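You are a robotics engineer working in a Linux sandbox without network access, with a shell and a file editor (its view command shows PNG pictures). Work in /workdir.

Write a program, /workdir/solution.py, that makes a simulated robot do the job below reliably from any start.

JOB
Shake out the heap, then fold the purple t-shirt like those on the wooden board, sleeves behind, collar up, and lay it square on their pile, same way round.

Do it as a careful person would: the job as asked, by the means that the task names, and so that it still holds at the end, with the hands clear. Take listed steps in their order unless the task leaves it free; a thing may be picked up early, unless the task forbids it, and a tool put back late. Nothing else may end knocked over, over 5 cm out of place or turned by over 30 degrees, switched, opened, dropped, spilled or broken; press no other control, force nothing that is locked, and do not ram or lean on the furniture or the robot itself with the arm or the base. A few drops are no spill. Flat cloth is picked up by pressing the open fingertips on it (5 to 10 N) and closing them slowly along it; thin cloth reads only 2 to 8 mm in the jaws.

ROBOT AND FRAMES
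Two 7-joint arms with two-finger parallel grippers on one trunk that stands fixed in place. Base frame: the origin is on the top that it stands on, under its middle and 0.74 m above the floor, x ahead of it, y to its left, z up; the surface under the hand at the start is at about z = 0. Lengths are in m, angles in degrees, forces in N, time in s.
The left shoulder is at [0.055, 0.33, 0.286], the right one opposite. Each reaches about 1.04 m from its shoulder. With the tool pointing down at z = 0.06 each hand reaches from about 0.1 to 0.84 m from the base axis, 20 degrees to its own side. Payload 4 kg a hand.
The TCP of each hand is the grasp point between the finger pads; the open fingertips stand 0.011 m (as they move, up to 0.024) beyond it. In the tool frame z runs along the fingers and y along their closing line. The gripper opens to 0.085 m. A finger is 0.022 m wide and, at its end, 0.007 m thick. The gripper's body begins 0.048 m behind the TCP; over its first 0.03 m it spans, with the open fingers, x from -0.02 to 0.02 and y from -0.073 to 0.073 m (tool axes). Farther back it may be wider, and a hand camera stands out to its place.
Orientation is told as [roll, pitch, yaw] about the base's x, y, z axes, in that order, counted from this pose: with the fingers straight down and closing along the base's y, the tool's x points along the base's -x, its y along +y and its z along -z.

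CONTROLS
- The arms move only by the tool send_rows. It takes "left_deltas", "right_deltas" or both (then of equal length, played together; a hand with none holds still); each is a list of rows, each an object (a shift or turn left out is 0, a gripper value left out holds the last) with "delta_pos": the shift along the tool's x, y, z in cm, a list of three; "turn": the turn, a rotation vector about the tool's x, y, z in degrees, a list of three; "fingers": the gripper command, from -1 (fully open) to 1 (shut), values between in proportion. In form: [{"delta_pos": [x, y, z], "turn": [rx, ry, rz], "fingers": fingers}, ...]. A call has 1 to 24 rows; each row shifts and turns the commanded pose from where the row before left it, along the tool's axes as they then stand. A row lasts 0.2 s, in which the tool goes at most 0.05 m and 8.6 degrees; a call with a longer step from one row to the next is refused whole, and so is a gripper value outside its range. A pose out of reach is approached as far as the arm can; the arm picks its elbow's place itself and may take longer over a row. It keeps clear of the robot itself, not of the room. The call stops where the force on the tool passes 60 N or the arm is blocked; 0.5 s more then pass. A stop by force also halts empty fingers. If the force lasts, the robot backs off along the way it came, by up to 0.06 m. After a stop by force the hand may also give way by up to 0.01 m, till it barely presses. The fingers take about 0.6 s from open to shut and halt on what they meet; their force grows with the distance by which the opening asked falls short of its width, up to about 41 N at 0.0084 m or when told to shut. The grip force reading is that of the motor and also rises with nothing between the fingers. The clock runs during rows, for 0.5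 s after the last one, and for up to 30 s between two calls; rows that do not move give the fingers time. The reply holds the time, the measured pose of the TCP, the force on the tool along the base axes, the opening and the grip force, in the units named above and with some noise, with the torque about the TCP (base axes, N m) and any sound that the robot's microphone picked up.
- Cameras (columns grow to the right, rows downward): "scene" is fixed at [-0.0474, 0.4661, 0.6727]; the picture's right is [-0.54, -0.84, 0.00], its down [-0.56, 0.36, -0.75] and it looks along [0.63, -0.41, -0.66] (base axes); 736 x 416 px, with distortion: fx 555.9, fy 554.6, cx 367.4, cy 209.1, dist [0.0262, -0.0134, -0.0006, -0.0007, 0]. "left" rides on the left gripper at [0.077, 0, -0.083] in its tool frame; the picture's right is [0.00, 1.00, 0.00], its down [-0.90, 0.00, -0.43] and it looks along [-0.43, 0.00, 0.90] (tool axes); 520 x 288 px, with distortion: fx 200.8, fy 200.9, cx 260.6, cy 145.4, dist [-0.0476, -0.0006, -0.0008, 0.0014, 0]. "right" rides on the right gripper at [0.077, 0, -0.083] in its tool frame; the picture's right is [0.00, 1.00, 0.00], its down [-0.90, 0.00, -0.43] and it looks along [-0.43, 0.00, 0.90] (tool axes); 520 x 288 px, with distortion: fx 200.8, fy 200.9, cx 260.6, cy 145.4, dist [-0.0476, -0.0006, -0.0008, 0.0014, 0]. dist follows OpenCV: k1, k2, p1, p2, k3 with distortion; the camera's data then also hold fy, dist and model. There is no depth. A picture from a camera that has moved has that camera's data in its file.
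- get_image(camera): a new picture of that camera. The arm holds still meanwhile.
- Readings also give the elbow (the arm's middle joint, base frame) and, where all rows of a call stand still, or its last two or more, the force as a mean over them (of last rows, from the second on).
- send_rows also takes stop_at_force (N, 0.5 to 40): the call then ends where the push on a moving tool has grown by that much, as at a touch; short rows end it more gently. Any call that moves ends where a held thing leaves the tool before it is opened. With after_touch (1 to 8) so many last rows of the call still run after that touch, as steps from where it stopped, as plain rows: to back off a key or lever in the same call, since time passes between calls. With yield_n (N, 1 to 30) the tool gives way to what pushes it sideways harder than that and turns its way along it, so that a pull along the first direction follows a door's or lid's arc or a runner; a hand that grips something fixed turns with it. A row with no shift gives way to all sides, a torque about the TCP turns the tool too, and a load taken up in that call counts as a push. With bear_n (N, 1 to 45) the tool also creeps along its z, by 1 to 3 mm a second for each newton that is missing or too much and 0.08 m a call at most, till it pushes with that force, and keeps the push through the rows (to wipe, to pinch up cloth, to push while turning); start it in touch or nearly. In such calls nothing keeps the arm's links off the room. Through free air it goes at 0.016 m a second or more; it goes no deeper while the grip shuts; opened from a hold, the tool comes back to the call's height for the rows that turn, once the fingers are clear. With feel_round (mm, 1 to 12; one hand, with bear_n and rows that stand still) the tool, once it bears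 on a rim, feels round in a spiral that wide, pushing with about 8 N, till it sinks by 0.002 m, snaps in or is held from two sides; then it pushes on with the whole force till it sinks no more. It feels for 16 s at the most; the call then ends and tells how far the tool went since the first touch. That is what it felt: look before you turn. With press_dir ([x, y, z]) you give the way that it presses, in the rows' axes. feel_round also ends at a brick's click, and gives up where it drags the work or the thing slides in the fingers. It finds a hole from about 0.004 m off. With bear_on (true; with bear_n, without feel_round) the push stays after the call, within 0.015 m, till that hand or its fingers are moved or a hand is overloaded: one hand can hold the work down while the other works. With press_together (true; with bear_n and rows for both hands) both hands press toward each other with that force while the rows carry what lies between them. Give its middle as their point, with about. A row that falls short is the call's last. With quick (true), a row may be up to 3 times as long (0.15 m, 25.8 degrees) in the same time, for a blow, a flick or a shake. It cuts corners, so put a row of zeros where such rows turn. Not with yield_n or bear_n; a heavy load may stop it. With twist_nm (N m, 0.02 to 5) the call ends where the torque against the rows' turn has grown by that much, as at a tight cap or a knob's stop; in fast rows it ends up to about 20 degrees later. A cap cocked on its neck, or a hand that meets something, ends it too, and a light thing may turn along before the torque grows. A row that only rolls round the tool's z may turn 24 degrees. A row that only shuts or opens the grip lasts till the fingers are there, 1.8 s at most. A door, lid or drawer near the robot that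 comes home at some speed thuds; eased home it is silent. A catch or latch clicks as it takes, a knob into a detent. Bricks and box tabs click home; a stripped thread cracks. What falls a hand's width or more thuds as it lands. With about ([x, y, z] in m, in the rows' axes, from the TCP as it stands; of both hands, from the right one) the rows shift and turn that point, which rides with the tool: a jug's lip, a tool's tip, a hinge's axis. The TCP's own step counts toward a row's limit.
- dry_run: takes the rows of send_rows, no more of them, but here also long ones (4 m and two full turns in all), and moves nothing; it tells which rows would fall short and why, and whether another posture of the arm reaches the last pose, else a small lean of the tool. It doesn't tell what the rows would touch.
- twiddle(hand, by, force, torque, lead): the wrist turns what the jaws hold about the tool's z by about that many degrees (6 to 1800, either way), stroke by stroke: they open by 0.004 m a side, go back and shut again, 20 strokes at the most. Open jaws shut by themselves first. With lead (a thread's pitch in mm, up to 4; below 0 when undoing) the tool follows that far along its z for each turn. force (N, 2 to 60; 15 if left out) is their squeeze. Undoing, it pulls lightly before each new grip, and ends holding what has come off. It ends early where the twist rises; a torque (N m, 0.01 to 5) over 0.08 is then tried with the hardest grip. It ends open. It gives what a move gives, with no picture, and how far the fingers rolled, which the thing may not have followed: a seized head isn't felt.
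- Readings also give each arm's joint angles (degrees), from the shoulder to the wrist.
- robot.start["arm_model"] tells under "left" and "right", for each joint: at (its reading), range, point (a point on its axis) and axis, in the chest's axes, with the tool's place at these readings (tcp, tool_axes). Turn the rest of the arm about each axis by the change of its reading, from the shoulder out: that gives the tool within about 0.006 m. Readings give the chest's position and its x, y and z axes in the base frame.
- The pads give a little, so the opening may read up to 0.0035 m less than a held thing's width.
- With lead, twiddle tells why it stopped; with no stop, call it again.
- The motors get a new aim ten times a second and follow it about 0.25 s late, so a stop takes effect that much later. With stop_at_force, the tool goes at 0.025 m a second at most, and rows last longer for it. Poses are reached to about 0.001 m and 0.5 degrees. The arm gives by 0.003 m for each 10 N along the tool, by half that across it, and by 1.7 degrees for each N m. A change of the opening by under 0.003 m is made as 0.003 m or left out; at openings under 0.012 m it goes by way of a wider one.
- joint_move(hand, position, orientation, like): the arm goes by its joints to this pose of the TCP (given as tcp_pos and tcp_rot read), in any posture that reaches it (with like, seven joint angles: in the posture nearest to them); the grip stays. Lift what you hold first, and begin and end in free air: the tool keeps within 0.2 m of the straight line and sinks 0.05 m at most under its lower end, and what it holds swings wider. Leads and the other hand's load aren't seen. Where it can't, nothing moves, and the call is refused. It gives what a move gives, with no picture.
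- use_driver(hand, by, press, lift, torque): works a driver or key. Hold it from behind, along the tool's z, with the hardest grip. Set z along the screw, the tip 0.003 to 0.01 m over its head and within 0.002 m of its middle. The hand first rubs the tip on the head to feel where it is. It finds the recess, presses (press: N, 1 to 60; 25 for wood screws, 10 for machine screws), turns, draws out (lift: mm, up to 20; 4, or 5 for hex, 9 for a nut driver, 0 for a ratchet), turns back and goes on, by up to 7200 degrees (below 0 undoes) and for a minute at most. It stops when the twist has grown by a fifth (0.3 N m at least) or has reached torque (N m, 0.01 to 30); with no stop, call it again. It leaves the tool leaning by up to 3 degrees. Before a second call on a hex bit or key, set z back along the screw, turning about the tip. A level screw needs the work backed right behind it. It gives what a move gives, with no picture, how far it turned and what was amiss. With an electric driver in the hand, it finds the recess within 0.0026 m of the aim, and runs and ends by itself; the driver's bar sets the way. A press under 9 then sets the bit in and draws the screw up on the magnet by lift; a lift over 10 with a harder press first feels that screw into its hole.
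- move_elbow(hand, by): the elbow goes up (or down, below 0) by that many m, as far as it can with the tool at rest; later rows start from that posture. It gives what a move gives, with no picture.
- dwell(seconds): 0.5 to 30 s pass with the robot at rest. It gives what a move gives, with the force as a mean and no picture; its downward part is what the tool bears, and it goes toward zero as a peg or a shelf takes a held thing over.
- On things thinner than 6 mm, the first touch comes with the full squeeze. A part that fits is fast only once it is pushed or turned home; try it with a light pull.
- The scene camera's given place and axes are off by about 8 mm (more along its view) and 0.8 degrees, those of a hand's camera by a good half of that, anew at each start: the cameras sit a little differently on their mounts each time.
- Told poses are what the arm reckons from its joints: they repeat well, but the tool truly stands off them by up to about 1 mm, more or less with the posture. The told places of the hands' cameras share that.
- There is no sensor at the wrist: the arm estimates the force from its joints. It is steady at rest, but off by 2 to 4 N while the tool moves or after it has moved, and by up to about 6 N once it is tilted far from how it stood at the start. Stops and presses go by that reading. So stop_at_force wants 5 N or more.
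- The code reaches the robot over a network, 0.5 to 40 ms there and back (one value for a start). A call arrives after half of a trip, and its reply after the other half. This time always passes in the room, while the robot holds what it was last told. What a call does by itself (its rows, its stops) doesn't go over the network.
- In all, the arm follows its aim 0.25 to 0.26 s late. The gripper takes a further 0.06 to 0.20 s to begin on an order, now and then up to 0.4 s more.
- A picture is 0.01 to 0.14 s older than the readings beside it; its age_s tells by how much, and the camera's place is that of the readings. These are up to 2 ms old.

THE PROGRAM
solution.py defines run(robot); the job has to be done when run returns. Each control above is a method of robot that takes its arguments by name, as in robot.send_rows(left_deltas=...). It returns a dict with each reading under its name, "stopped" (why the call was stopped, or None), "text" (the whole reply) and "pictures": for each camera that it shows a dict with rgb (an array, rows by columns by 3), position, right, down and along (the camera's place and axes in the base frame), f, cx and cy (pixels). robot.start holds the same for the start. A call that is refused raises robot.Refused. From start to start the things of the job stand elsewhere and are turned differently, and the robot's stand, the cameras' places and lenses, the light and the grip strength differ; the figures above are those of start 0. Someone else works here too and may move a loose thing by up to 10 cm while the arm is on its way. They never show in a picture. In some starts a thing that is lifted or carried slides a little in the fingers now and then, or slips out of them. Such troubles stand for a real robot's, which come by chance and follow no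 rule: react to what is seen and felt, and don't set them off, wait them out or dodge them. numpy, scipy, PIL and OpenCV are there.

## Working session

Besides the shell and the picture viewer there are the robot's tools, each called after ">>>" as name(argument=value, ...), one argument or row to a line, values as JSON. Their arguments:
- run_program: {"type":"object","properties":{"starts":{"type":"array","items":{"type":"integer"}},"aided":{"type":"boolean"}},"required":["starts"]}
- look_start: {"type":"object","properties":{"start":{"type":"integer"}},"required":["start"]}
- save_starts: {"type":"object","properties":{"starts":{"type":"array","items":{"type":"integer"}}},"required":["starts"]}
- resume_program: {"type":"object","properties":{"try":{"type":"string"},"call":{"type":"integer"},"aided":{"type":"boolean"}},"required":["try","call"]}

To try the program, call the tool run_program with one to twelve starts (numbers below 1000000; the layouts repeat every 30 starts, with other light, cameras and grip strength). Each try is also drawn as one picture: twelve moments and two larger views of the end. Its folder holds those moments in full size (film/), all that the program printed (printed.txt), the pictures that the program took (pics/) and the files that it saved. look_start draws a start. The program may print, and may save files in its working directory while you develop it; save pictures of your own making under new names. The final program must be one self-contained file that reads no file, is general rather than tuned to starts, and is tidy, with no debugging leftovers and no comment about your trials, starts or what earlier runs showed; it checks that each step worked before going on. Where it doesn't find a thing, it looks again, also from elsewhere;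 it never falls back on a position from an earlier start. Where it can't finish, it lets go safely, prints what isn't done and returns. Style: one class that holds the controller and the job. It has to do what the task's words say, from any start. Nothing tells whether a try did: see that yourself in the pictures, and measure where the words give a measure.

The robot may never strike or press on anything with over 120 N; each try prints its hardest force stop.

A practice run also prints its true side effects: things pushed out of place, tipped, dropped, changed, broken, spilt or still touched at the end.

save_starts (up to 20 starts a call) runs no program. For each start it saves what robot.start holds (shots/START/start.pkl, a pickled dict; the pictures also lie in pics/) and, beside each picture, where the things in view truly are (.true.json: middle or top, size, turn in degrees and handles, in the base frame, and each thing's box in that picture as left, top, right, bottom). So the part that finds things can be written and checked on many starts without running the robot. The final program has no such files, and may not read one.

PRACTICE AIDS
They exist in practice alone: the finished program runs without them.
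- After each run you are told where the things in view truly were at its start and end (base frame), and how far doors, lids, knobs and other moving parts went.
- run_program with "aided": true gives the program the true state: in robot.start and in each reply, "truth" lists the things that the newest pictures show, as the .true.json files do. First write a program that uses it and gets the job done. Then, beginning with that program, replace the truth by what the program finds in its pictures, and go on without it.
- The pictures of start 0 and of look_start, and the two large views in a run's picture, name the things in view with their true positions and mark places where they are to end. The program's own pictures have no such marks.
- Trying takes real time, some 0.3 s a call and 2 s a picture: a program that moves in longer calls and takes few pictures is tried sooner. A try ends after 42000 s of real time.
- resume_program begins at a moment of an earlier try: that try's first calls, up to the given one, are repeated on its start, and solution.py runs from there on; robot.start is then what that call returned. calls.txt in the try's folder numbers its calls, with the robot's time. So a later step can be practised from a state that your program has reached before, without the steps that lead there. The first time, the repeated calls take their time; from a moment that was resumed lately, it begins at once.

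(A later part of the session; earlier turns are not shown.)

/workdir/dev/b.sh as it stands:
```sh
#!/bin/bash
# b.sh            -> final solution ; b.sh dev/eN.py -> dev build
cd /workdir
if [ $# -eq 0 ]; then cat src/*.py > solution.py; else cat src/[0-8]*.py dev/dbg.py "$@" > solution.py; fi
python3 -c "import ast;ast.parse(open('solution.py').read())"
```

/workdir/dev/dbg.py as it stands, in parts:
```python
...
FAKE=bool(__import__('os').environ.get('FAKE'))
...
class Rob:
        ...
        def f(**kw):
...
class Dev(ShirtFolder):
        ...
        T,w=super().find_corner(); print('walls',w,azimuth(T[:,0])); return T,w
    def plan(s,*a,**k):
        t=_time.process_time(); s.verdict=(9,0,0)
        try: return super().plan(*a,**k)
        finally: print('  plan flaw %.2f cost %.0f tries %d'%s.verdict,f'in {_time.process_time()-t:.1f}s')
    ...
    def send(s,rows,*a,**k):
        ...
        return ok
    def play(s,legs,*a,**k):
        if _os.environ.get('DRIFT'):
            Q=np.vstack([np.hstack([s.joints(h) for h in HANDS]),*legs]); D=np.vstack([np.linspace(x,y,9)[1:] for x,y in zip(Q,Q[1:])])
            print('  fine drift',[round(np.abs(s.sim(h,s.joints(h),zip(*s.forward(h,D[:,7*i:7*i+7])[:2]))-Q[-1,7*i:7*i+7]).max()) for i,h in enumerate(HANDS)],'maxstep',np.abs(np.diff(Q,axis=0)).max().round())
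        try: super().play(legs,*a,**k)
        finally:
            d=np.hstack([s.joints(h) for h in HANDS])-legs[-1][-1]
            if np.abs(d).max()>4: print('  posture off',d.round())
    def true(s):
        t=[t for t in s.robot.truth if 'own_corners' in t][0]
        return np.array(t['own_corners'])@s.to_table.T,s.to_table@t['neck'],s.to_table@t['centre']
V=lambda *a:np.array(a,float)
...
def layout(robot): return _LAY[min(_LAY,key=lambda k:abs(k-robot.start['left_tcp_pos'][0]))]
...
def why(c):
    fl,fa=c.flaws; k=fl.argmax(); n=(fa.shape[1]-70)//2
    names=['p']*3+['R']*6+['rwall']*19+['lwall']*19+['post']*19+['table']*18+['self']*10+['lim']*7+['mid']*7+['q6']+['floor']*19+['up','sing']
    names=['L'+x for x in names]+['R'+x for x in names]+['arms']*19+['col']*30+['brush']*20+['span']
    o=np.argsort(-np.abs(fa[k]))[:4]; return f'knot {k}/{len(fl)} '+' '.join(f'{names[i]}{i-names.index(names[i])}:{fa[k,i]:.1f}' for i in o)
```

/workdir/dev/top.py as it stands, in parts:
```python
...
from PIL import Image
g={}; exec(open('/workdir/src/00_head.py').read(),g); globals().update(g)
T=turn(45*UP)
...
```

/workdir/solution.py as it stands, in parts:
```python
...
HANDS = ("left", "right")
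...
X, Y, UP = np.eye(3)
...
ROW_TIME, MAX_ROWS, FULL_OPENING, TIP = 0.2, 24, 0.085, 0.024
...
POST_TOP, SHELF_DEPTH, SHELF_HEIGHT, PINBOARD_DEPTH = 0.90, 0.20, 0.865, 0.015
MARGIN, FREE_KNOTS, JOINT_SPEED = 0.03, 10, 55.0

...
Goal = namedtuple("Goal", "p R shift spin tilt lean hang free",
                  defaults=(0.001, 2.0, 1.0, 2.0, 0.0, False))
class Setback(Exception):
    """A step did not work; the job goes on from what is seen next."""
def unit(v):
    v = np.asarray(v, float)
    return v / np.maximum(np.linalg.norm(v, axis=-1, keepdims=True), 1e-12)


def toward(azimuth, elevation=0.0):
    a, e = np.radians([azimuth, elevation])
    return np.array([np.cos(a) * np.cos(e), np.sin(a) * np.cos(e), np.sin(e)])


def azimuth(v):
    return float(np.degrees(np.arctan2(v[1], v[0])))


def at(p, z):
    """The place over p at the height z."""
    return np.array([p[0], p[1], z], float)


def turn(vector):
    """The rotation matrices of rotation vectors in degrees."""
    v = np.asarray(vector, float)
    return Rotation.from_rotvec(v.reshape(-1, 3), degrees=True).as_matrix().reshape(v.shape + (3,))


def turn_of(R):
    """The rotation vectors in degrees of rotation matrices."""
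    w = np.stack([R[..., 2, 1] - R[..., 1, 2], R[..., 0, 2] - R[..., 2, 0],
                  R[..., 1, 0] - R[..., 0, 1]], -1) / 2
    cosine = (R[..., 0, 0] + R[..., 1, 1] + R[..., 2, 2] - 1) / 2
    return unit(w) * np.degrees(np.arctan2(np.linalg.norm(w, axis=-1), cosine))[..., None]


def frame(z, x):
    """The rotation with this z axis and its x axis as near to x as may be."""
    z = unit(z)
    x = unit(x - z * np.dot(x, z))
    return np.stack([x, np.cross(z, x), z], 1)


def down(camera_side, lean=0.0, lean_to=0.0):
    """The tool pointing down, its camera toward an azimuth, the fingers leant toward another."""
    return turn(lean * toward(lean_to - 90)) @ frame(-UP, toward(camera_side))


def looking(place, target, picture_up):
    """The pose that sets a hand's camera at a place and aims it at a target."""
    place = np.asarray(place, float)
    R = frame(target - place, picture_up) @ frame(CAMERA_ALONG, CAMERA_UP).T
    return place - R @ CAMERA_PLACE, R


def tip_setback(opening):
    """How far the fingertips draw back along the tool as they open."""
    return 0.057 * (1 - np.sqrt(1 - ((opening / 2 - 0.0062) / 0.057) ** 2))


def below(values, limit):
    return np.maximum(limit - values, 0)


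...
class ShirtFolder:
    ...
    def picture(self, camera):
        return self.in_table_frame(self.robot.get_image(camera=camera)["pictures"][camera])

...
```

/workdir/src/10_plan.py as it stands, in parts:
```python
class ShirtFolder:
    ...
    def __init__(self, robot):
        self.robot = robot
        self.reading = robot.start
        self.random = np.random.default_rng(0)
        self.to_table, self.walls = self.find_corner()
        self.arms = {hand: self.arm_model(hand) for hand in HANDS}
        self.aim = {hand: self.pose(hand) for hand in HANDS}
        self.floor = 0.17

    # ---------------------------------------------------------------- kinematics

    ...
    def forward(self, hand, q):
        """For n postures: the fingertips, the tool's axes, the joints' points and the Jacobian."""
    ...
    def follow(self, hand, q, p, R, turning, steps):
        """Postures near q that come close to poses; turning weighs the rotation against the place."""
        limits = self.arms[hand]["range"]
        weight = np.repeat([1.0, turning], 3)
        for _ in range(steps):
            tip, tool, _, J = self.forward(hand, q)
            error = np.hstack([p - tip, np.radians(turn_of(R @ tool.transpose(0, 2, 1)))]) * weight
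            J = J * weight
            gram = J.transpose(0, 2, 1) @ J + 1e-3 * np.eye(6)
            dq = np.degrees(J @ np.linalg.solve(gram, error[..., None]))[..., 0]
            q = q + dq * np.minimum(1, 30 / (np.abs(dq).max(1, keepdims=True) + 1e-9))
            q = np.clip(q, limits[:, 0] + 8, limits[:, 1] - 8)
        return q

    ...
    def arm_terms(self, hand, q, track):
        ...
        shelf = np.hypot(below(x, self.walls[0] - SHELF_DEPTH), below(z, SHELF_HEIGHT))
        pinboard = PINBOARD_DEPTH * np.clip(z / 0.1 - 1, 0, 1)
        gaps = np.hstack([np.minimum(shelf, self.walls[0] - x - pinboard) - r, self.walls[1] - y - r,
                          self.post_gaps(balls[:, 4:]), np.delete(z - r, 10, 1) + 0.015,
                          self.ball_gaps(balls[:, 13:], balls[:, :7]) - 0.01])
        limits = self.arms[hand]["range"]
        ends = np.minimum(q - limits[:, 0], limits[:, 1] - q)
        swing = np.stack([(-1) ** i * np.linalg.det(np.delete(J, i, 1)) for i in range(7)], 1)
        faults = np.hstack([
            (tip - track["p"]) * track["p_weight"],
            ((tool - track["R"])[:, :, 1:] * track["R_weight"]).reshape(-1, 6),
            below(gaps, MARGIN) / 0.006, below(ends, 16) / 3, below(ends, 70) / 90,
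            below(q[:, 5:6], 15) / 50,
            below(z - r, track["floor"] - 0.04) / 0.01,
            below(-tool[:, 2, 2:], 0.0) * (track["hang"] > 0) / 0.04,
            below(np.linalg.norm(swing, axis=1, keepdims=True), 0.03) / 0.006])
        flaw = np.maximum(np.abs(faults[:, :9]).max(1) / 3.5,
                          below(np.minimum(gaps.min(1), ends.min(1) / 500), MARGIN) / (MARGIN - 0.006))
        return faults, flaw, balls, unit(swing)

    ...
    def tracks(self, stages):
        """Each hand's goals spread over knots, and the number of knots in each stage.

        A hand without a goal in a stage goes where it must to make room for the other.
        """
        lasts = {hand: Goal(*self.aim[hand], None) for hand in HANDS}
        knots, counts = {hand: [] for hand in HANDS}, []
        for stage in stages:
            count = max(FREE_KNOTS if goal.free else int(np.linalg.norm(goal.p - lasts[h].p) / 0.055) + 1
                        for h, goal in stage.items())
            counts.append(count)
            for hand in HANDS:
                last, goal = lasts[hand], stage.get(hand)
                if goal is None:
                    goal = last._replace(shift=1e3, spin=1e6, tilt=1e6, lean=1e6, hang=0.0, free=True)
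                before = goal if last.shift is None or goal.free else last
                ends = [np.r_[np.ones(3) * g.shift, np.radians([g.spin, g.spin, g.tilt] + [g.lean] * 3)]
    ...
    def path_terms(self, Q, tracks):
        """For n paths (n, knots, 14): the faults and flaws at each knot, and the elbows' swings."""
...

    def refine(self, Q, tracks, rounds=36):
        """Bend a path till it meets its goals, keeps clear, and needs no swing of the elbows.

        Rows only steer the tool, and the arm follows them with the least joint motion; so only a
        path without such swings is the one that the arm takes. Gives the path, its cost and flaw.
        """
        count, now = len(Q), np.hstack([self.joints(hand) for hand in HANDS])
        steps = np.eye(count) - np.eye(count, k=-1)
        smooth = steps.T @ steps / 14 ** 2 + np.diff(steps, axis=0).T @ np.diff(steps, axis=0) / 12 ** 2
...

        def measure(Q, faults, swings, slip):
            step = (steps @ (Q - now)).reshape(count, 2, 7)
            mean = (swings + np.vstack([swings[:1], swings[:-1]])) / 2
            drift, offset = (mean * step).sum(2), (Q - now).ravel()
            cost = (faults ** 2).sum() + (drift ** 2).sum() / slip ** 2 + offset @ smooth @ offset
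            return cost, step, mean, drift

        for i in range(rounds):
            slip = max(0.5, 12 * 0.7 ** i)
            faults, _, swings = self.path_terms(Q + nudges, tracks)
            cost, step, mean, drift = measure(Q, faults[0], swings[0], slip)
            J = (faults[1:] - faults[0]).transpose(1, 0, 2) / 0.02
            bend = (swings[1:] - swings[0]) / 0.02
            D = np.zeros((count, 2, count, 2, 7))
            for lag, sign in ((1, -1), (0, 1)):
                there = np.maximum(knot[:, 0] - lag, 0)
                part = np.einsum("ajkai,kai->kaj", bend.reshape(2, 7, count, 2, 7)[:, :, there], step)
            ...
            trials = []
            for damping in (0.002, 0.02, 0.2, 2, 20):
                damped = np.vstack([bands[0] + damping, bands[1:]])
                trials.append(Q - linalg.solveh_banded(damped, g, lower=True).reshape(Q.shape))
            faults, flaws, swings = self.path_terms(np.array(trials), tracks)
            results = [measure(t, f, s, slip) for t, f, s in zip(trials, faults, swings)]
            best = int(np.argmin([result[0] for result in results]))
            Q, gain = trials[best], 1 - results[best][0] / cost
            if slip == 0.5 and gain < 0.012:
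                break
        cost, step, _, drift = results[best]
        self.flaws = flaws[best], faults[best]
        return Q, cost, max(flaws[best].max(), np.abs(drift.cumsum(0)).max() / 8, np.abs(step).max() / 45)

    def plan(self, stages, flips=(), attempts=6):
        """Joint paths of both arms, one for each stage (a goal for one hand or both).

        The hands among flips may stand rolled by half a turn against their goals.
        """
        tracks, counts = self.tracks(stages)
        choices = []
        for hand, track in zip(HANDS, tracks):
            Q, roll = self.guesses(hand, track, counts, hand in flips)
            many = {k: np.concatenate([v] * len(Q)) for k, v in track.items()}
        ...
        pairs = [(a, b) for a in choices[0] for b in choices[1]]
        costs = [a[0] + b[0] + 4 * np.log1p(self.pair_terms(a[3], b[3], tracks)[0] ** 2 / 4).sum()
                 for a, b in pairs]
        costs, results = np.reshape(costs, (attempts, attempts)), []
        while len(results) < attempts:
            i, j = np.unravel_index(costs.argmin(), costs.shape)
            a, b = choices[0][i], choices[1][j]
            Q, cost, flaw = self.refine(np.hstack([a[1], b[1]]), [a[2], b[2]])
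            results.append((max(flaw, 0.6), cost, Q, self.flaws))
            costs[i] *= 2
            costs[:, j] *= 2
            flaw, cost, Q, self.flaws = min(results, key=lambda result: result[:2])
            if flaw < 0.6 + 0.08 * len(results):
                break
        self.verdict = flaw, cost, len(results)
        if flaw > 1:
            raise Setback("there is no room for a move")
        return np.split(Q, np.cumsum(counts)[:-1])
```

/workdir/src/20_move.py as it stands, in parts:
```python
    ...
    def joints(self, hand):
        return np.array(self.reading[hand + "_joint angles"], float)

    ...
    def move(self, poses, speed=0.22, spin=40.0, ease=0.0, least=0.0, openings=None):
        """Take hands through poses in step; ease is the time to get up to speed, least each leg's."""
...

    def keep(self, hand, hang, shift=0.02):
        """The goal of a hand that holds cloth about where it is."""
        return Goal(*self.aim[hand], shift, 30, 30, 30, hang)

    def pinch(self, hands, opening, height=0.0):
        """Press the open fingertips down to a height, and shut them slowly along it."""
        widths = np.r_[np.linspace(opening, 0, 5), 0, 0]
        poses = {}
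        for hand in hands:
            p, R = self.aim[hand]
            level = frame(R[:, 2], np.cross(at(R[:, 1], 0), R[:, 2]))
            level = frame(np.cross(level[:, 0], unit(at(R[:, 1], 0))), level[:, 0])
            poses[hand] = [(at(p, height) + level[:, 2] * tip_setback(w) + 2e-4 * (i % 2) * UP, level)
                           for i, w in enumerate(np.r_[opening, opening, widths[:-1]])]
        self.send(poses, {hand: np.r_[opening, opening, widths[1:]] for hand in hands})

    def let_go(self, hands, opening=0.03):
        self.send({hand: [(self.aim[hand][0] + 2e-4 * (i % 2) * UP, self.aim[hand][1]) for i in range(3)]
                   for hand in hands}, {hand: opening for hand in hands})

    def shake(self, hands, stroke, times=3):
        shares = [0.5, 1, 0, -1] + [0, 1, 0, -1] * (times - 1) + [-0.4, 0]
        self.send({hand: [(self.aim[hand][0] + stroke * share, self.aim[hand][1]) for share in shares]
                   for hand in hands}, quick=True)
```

```bash
cd /workdir && python3 - <<'E'
s=open('src/10_plan.py').read()
s=s.replace('''            below(np.linalg.norm(swing, axis=1, keepdims=True), 0.03) / 0.006])''','''            below(np.hypot(sines[:, [1, 5, 1]], np.c_[cosines[:, [2, 4]], sines[:, 5]]), 0.55) / 0.06,
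            below(q[:, 3:4], 30) / 4])''')
s=s.replace('''        faults = np.hstack([
            (tip - track''','''        sines, cosines = np.sin(np.radians(q)), np.cos(np.radians(q))
        faults = np.hstack([
            (tip - track''')
s=s.replace('/ 0.055) + 1','/ 0.045) + 1')
s=s.replace('slip = max(0.5, 12 * 0.7 ** i)','slip = max(0.2, slip * 0.7)').replace('if slip == 0.5 and gain','if slip == 0.2 and gain').replace('def refine(self, Q, tracks, rounds=36):','def refine(self, Q, tracks, slip=12.0):').replace('for i in range(rounds):\n            slip','for _ in range(40):\n            slip')
a=s.index('        cost, step, _, drift = results[best]'); b=s.index('    def plan(')
s=s[:a]+'''        return Q, results[best][0], self.rehearse(Q, tracks)

    def rehearse(self, Q, tracks):
        """The worst flaw on the paths that the arms take if their tools follow Q."""
        taken = []
        for hand, path in zip(HANDS, np.hsplit(Q, 2)):
            q = self.joints(hand)[None]
            path = np.vstack([q, path])
            poses = self.forward(hand, np.linspace(path[:-1], path[1:], 4, axis=1)[:, 1:].reshape(-1, 7))
            taken.append([q := self.follow(hand, q, p, R, 0.3, 2) for p, R in zip(*poses[:2])][2::3])
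        faults, flaws, _ = self.path_terms(np.dstack(taken).transpose(1, 0, 2), tracks)
        self.flaws = flaws[0], faults[0]
        return max(flaws.max(), np.abs(np.hstack(np.squeeze(taken, 2)) - Q).max() / 12)

'''+s[b:]
s=s.replace('results.append((max(flaw, 0.6), cost, Q, self.flaws))','results.append((max(flaw, 0.6), cost, Q, [a[2], b[2]], self.flaws))').replace('flaw, cost, Q, self.flaws = min','flaw, cost, Q, tracks, self.flaws = min')
s=s.replace('        return np.split(Q, np.cumsum(counts)[:-1])','        self.route = Q, tracks, counts')
s=s.replace('"""Joint paths of both arms, one for each stage (a goal for one hand or both).','"""Set the route: a joint path of both arms through stages (goals for one hand or both).')
s=s.replace('        self.floor = 0.17\n','        self.floor = 0.17\n        self.route = None\n')
s=s.replace('+ 1e-3 * np.eye(6)','+ 2e-4 * np.eye(6)').replace('limits[:, 0] + 8, limits[:, 1] - 8','limits[:, 0] + 3, limits[:, 1] - 3')
open('src/10_plan.py','w').write(s)
s=open('src/00_head.py').read()
s=s.replace('0.03, 10, 55.0','0.03, 12, 55.0')
open('src/00_head.py','w').write(s)
s=open('src/20_move.py').read()
a=s.index('    def play('); b=s.index('    def keep(')
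s=s[:a]+'''    def play(self, stages=None, speed=0.35, spin=80.0, ease=0.2, openings=None):
        """Run the next stages of the route (or all), mending it where the arms have strayed."""
        Q, tracks, counts = self.route
        left = sum(counts[:stages])
        while left:
            now = np.hstack([self.joints(hand) for hand in HANDS])
            if self.rehearse(Q, tracks) > 0.9:
                Q, _, flaw = self.refine(Q, tracks, 3.0)
                if flaw > 1.1:
                    raise Setback("the arms have strayed from their way")
            knots = np.vstack([now, Q[:left]])
            dense = np.vstack([now, np.linspace(knots[:-1], knots[1:], 3, axis=1)[:, 1:].reshape(-1, 14)])
            poses = {hand: self.forward(hand, q)[:2] for hand, q in zip(HANDS, np.hsplit(dense, 2))}
            lasts = [np.abs(np.diff(dense, axis=0)).max(1) / JOINT_SPEED]
            for P, R in poses.values():
                lasts += [np.linalg.norm(np.diff(P, axis=0), axis=1) / speed,
                          np.linalg.norm(turn_of(R[1:] @ R[:-1].transpose(0, 2, 1)), axis=1) / spin]
            lasts = np.max(lasts, 0)
            calls = np.ceil(lasts.sum() / (MAX_ROWS * ROW_TIME - ease - 0.7))
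            count = np.abs(lasts.cumsum()[1::2] - lasts.sum() / calls).argmin() + 1
            self.move({hand: list(zip(P, R))[1:2 * count + 1] for hand, (P, R) in poses.items()},
                      speed, spin, ease, lasts[:2 * count], openings)
            self.last_knot = Q[count - 1]
            Q, left = Q[count:], left - count
            tracks = [{key: values[count:] for key, values in track.items()} for track in tracks]
        self.route = Q, tracks, counts[stages:]

    def go(self, *stages, flips=(), **options):
        self.plan(stages, flips)
        self.play(**options)

'''+s[b:]
a=s.index('    def pinch('); b=s.index('    def let_go(')
s=s[:a]+'''    def pinch(self, hands, opening, height=0.0):
        """Press the open fingertips down to a height, and shut them slowly along it."""
        widths = opening * np.array([1, 1, 1, 0.75, 0.5, 0.25, 0, 0, 0])
        poses = {}
        for hand in hands:
            p, R = self.aim[hand]
            R = frame(np.cross(R[:, 0], at(R[:, 1], 0)), np.cross(at(R[:, 1], 0), R[:, 2]))
            poses[hand] = [(at(p, height) + R[:, 2] * tip_setback(w), R @ turn(0.7 * (i % 2) * UP))
                           for i, w in enumerate(np.r_[opening, widths[:-1]])]
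        self.send(poses, {hand: widths for hand in hands})

'''+s[b:]
open('src/20_move.py','w').write(s)
s=open('dev/dbg.py').read()
a=s.index('    def play(s,legs'); b=s.index('    def true(s)')
s=s[:a]+'''    def refine(s,Q,t,slip=12.):
        r=super().refine(Q,t,slip)
        if slip<12: print('  mended %.2f'%r[2])
        return r
    def play(s,*a,**k):
        super().play(*a,**k)
        d=np.hstack([s.joints(h) for h in HANDS])-s.last_knot
        if np.abs(d).max()>4: print('  posture off',d.round())
'''+s[b:]
s=s.replace("+['up','sing']","+['up']+['sing']*3+['q4']")
open('dev/dbg.py','w').write(s)
E
cat > dev/x.py <<'E'
def H(p,az,sh=.02,hang=.6,t=60,lean=0,to=0): return Goal(V(*p),down(az,lean,to),sh,t,t,t,hang)
def B(x,y,z=0): return turn(45*UP)@V(x,y,z)
def grab(c,pts,keep={},then=(),w=.05,z=.001,spin=10):
    st=[{**keep,**{h:Goal(at(p,.09),down(a+90),.003,spin,2,20,0,True) for h,(p,a) in pts.items()}},
        {**keep,**{h:Goal(at(p,.018),down(a+90),.001,spin,1,20) for h,(p,a) in pts.items()}}]
    c.plan(st+list(then),tuple(pts))
    c.play(2,openings={h:w for h in pts})
    c.pinch(list(pts),w,z)
def cam(p,t,a,sh=.04,spin=25): return Goal(*looking(V(*p),V(*t),toward(a) if np.ndim(a)==0 else a),sh,spin,12,8,0,True)
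def view(c,cams,keep={}):
    c.go({**keep,**{h:cam(*v) for h,v in cams.items()}},openings={h:.085 for h in cams})
    return [c.picture(h) for h in cams]
def truth(c,fake):
    return (np.array([at(p,0) for p in fake]),V(0,0,0),V(0,0,0)) if FAKE else c.true()
def pair(mid,az,span,z,sh=.02,hang=.6,t=60,lean=0,to=0):
    return {h:H(at(mid,z)+toward(az)*s*span/2,az+90*s,sh,hang,t) for h,s in zip(HANDS,(1,-1))}
def overview(c):
    return view(c,{'left':((.08,.28,.55),(.1,.25,0),-10),'right':((.27,.03,.55),(.25,.07,0),80)})
def to_diag(c,then):
    own,neck,mid=c.true()
    s=own[2]; d=unit(at(s-mid,0)); g=s-d*.015; a=azimuth(d)
    top=V(.3,.1,.8)
    grab(c,{'left':(g,a+90)},w=.06,z=.002,then=[{'left':H((.2,.2,.4),a,.05,.4)},{'left':H((.2,.17,.9),a,.015,.8,90,80,0)},{'left':H((.34,.02,.78),a,.015,.8,90,80,0)},{'left':H((.17,.16,.62),a,.015,.6,90,60,0)},{'left':H((-.02,.3,.55),a,.01,.55,90,50,0)}])
    c.floor=.1
    c.play(2,speed=.3); c.shake(['left'],V(.0,.03,.03),2); c.play(speed=.22,ease=.4)
    k={'left':c.keep('left',.55)}
    view(c,{'right':((.3,.08,.4),(.2,.15,0),140)},k)
    own,neck,mid=truth(c,[(.24,.12)]*4); d=unit(at(c.aim['left'][0]-own[0],0)); a=azimuth(d)
    grab(c,{'right':(own[0]+d*.012,a+90)},k,z=.002,then=then,spin=20)
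E
cat > dev/e7.py <<'E'
def exp(robot):
    c=Dev(robot); L=layout(robot); y0=(c.walls[1]-c.walls[0])/2**.5*.5
    if sum(c.walls)>1.05: y0=0
    def LR(l,r,sh=.012,hl=None): return {'left':H(B(l[0],l[1]+y0,l[2]),135,sh,l[2],70),'right':H(B(r[0],r[1]+y0,r[2]),-45,sh,r[2],70)}
    var={0:45,1:30,5:0,2:45,8:30,10:45,7:30,12:0,3:0,9:45}[L]
    up=LR((.27,.22,.5),(.27,-.15,.45),.04)
    if var==45: W=[up,LR((.3,.26,.26),(.3,-.3,.76)),LR((.35,.25,.15),(.35,-.3,.66)),LR((.24,.25,.06),(.2,-.3,.5)),LR((.22,.24,.04),(.13,-.15,.2)),LR((.22,.24,.04),(.13,-.13,.08))]
    if var==30: W=[up,LR((.27,.29,.36),(.27,-.36,.73)),LR((.32,.27,.24),(.32,-.35,.61)),LR((.2,.25,.12),(.17,-.33,.45)),LR((.2,.22,.04),(.13,-.15,.2)),LR((.2,.22,.04),(.13,-.13,.08))]
    if var==0: W=[up,LR((.2,.37,.62),(.2,-.37,.62)),LR((.17,.37,.5),(.17,-.37,.5)),LR((.33,.3,.3),(.33,-.3,.3)),LR((.42,.2,.05),(.42,-.2,.08))]
    try:
        to_diag(c,W); c.play(2,speed=.3); c.shake(HANDS,B(.035,0,.02),2); c.picture('scene'); c.play(speed=.2,ease=.4); c.let_go(HANDS); overview(c)
    except Setback: print(why(c)); raise
E
cat > dev/f.sh <<'E'
#!/bin/bash
# f.sh L... : fake-run solution.py, summary
export OMP_NUM_THREADS=1 OPENBLAS_NUM_THREADS=1; cd /workdir
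one(){ echo "L$1 $(python3 dev/fake.py $1 2>&1 | grep -E "plan f|knot|ERR|off|mend|NOTE|Error" | grep -v '^ *File' | cut -c1-110 | tr '\n' ';' | sed 's/  plan flaw//g;s/ cost / c/g;s/ tries / n/g;s/ in / /g')"; }
export -f one; printf '%s\n' "$@" | xargs -P2 -I{} bash -c 'one {}'
E
chmod +x dev/f.sh; dev/b.sh dev/x.py dev/e7.py; dev/f.sh 0 1 5 2 8 10 7 12 3 9
```

```text
L1  0.60 c133 n1 0.9s;  ctrl off left [-54.  11. -46. -30. -10.  -5. -16.];  mended 0.70;  ctrl off left [ 3. -0.  3.  0.  0. -0. -0.];  posture off [ 7. -3. -1. -0.  4. -3. -6. -0. -0. -0.  0.  0. -0. -0.]; 0.60 c10 n1 0.2s; 0.65 c343 n5 3.8s; 0.71 c79 n2 0.4s;  posture off [ 0.  0.  0.  0.  0. -0. -0.  4. -0.  1.  0.  3. -1. -4.];
L0  0.60 c142 n2 1.5s;  ctrl off left [1048.   16.  223.  -28. -616. -365. -373.];  mended 0.77;  mended 0.11; 0.60 c19 n1 0.2s; 0.60 c330 n5 3.7s;  posture off [ 0.  1. -1. -0.  1.  0. -1.  4.  1. -0. -0.  3. -3. -1.];  mended 0.26; 0.66 c62 n1 0.2s;
L5  0.60 c213 n1 0.8s;  ctrl off left [-5. -0. -2. -0. -2.  2.  0.];  posture off [-8. -0. -4. -0. -3.  3.  0.  0. -0.  0.  0. -0.  0.  0.];  ctrl off left [ 41.  21.   3.   0. -40. -42.  61.]; 0.60 c36 n1 0.2s; 0.60 c267 n1 0.8s; 0.60 c37 n1 0.2s;
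L2  0.60 c248 n1 0.8s;  ctrl off left [ 2.  1. -1.  0.  4.  1. -2.];  posture off [ 6.  2. -2. -0. 10.  2. -5.  0. -0.  0.  0. -0. -0.  0.];  mended 0.36; 0.60 c32 n1 0.2s; 0.60 c253 n2 1.8s; 0.64 c50 n1 0.2s;
L10  0.60 c53 n1 1.1s;  ctrl off left [ 4. -0.  1.  0.  2.  1. -1.];  posture off [10. -0.  4.  0.  6.  3. -2.  0. -0.  0.  0.  0.  0. -0.];  posture off [ 9.  2. -0. -0.  3.  5. -6. -0. -0. -0. -0.  0.  0. -0.]; 0.60 c17 n1 0.2s; 0.60 c301 n2 1.6s; 0.60 c57 n1 0.2s;
L8  0.79 c233 n3 2.5s;  mended 0.45; 0.60 c16 n1 0.2s; 0.60 c105 n4 3.0s;  posture off [-1.  0. -2. -0.  1.  0. -1. -3.  0. -4. -0.  2.  0. -2.]; 0.60 c21 n1 0.2s;
L7  0.60 c123 n1 0.9s;  ctrl off left [ 80.  21. -15. -31.  93.  -5. -17.];  mended 2.54;knot 5/19 Lp0:-0.6 Lmid2:0.6 Llim2:0.3 LR4:0.3;ERR Setback('the arms have strayed from their way');
L12  0.60 c203 n1 0.8s; 0.60 c39 n1 0.2s; 0.60 c282 n1 0.8s; 0.60 c40 n1 0.2s;
L3  0.60 c54 n1 1.1s; 0.60 c11 n1 0.2s; 0.60 c121 n1 0.8s; 0.60 c16 n1 0.2s;
L9  0.60 c82 n1 0.8s; 0.60 c14 n1 0.2s; 0.60 c307 n3 2.5s; 0.60 c42 n1 0.2s;
```

```bash
cd /workdir; ls; ls dev src runs
```

```text
dev
old
pics
runs
shots
solution.py
src
start0
dev:
b.sh
dbg.py
e1.py
e2.py
e3.py
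e4.py
e5.py
e6.py
e7.py
f.sh
fake.py
geo.py
k1.py
kin.py
lib.py
mk.sh
mont.py
t1.py
t2.py
top.py
vis.py
x.py

runs:
002_start1
003_start0
004_start0
005_start0
006_start0
007_start0
008_start1
008_start10
008_start13
008_start17
008_start2
008_start3
008_start4
008_start5
008_start6
008_start7
008_start8
008_start9
009_start0
009_start2
009_start5
009_start8
010_start0
010_start1
010_start10
010_start12
010_start5
010_start7

src:
00_head.py
10_plan.py
20_move.py
30_see.py
```

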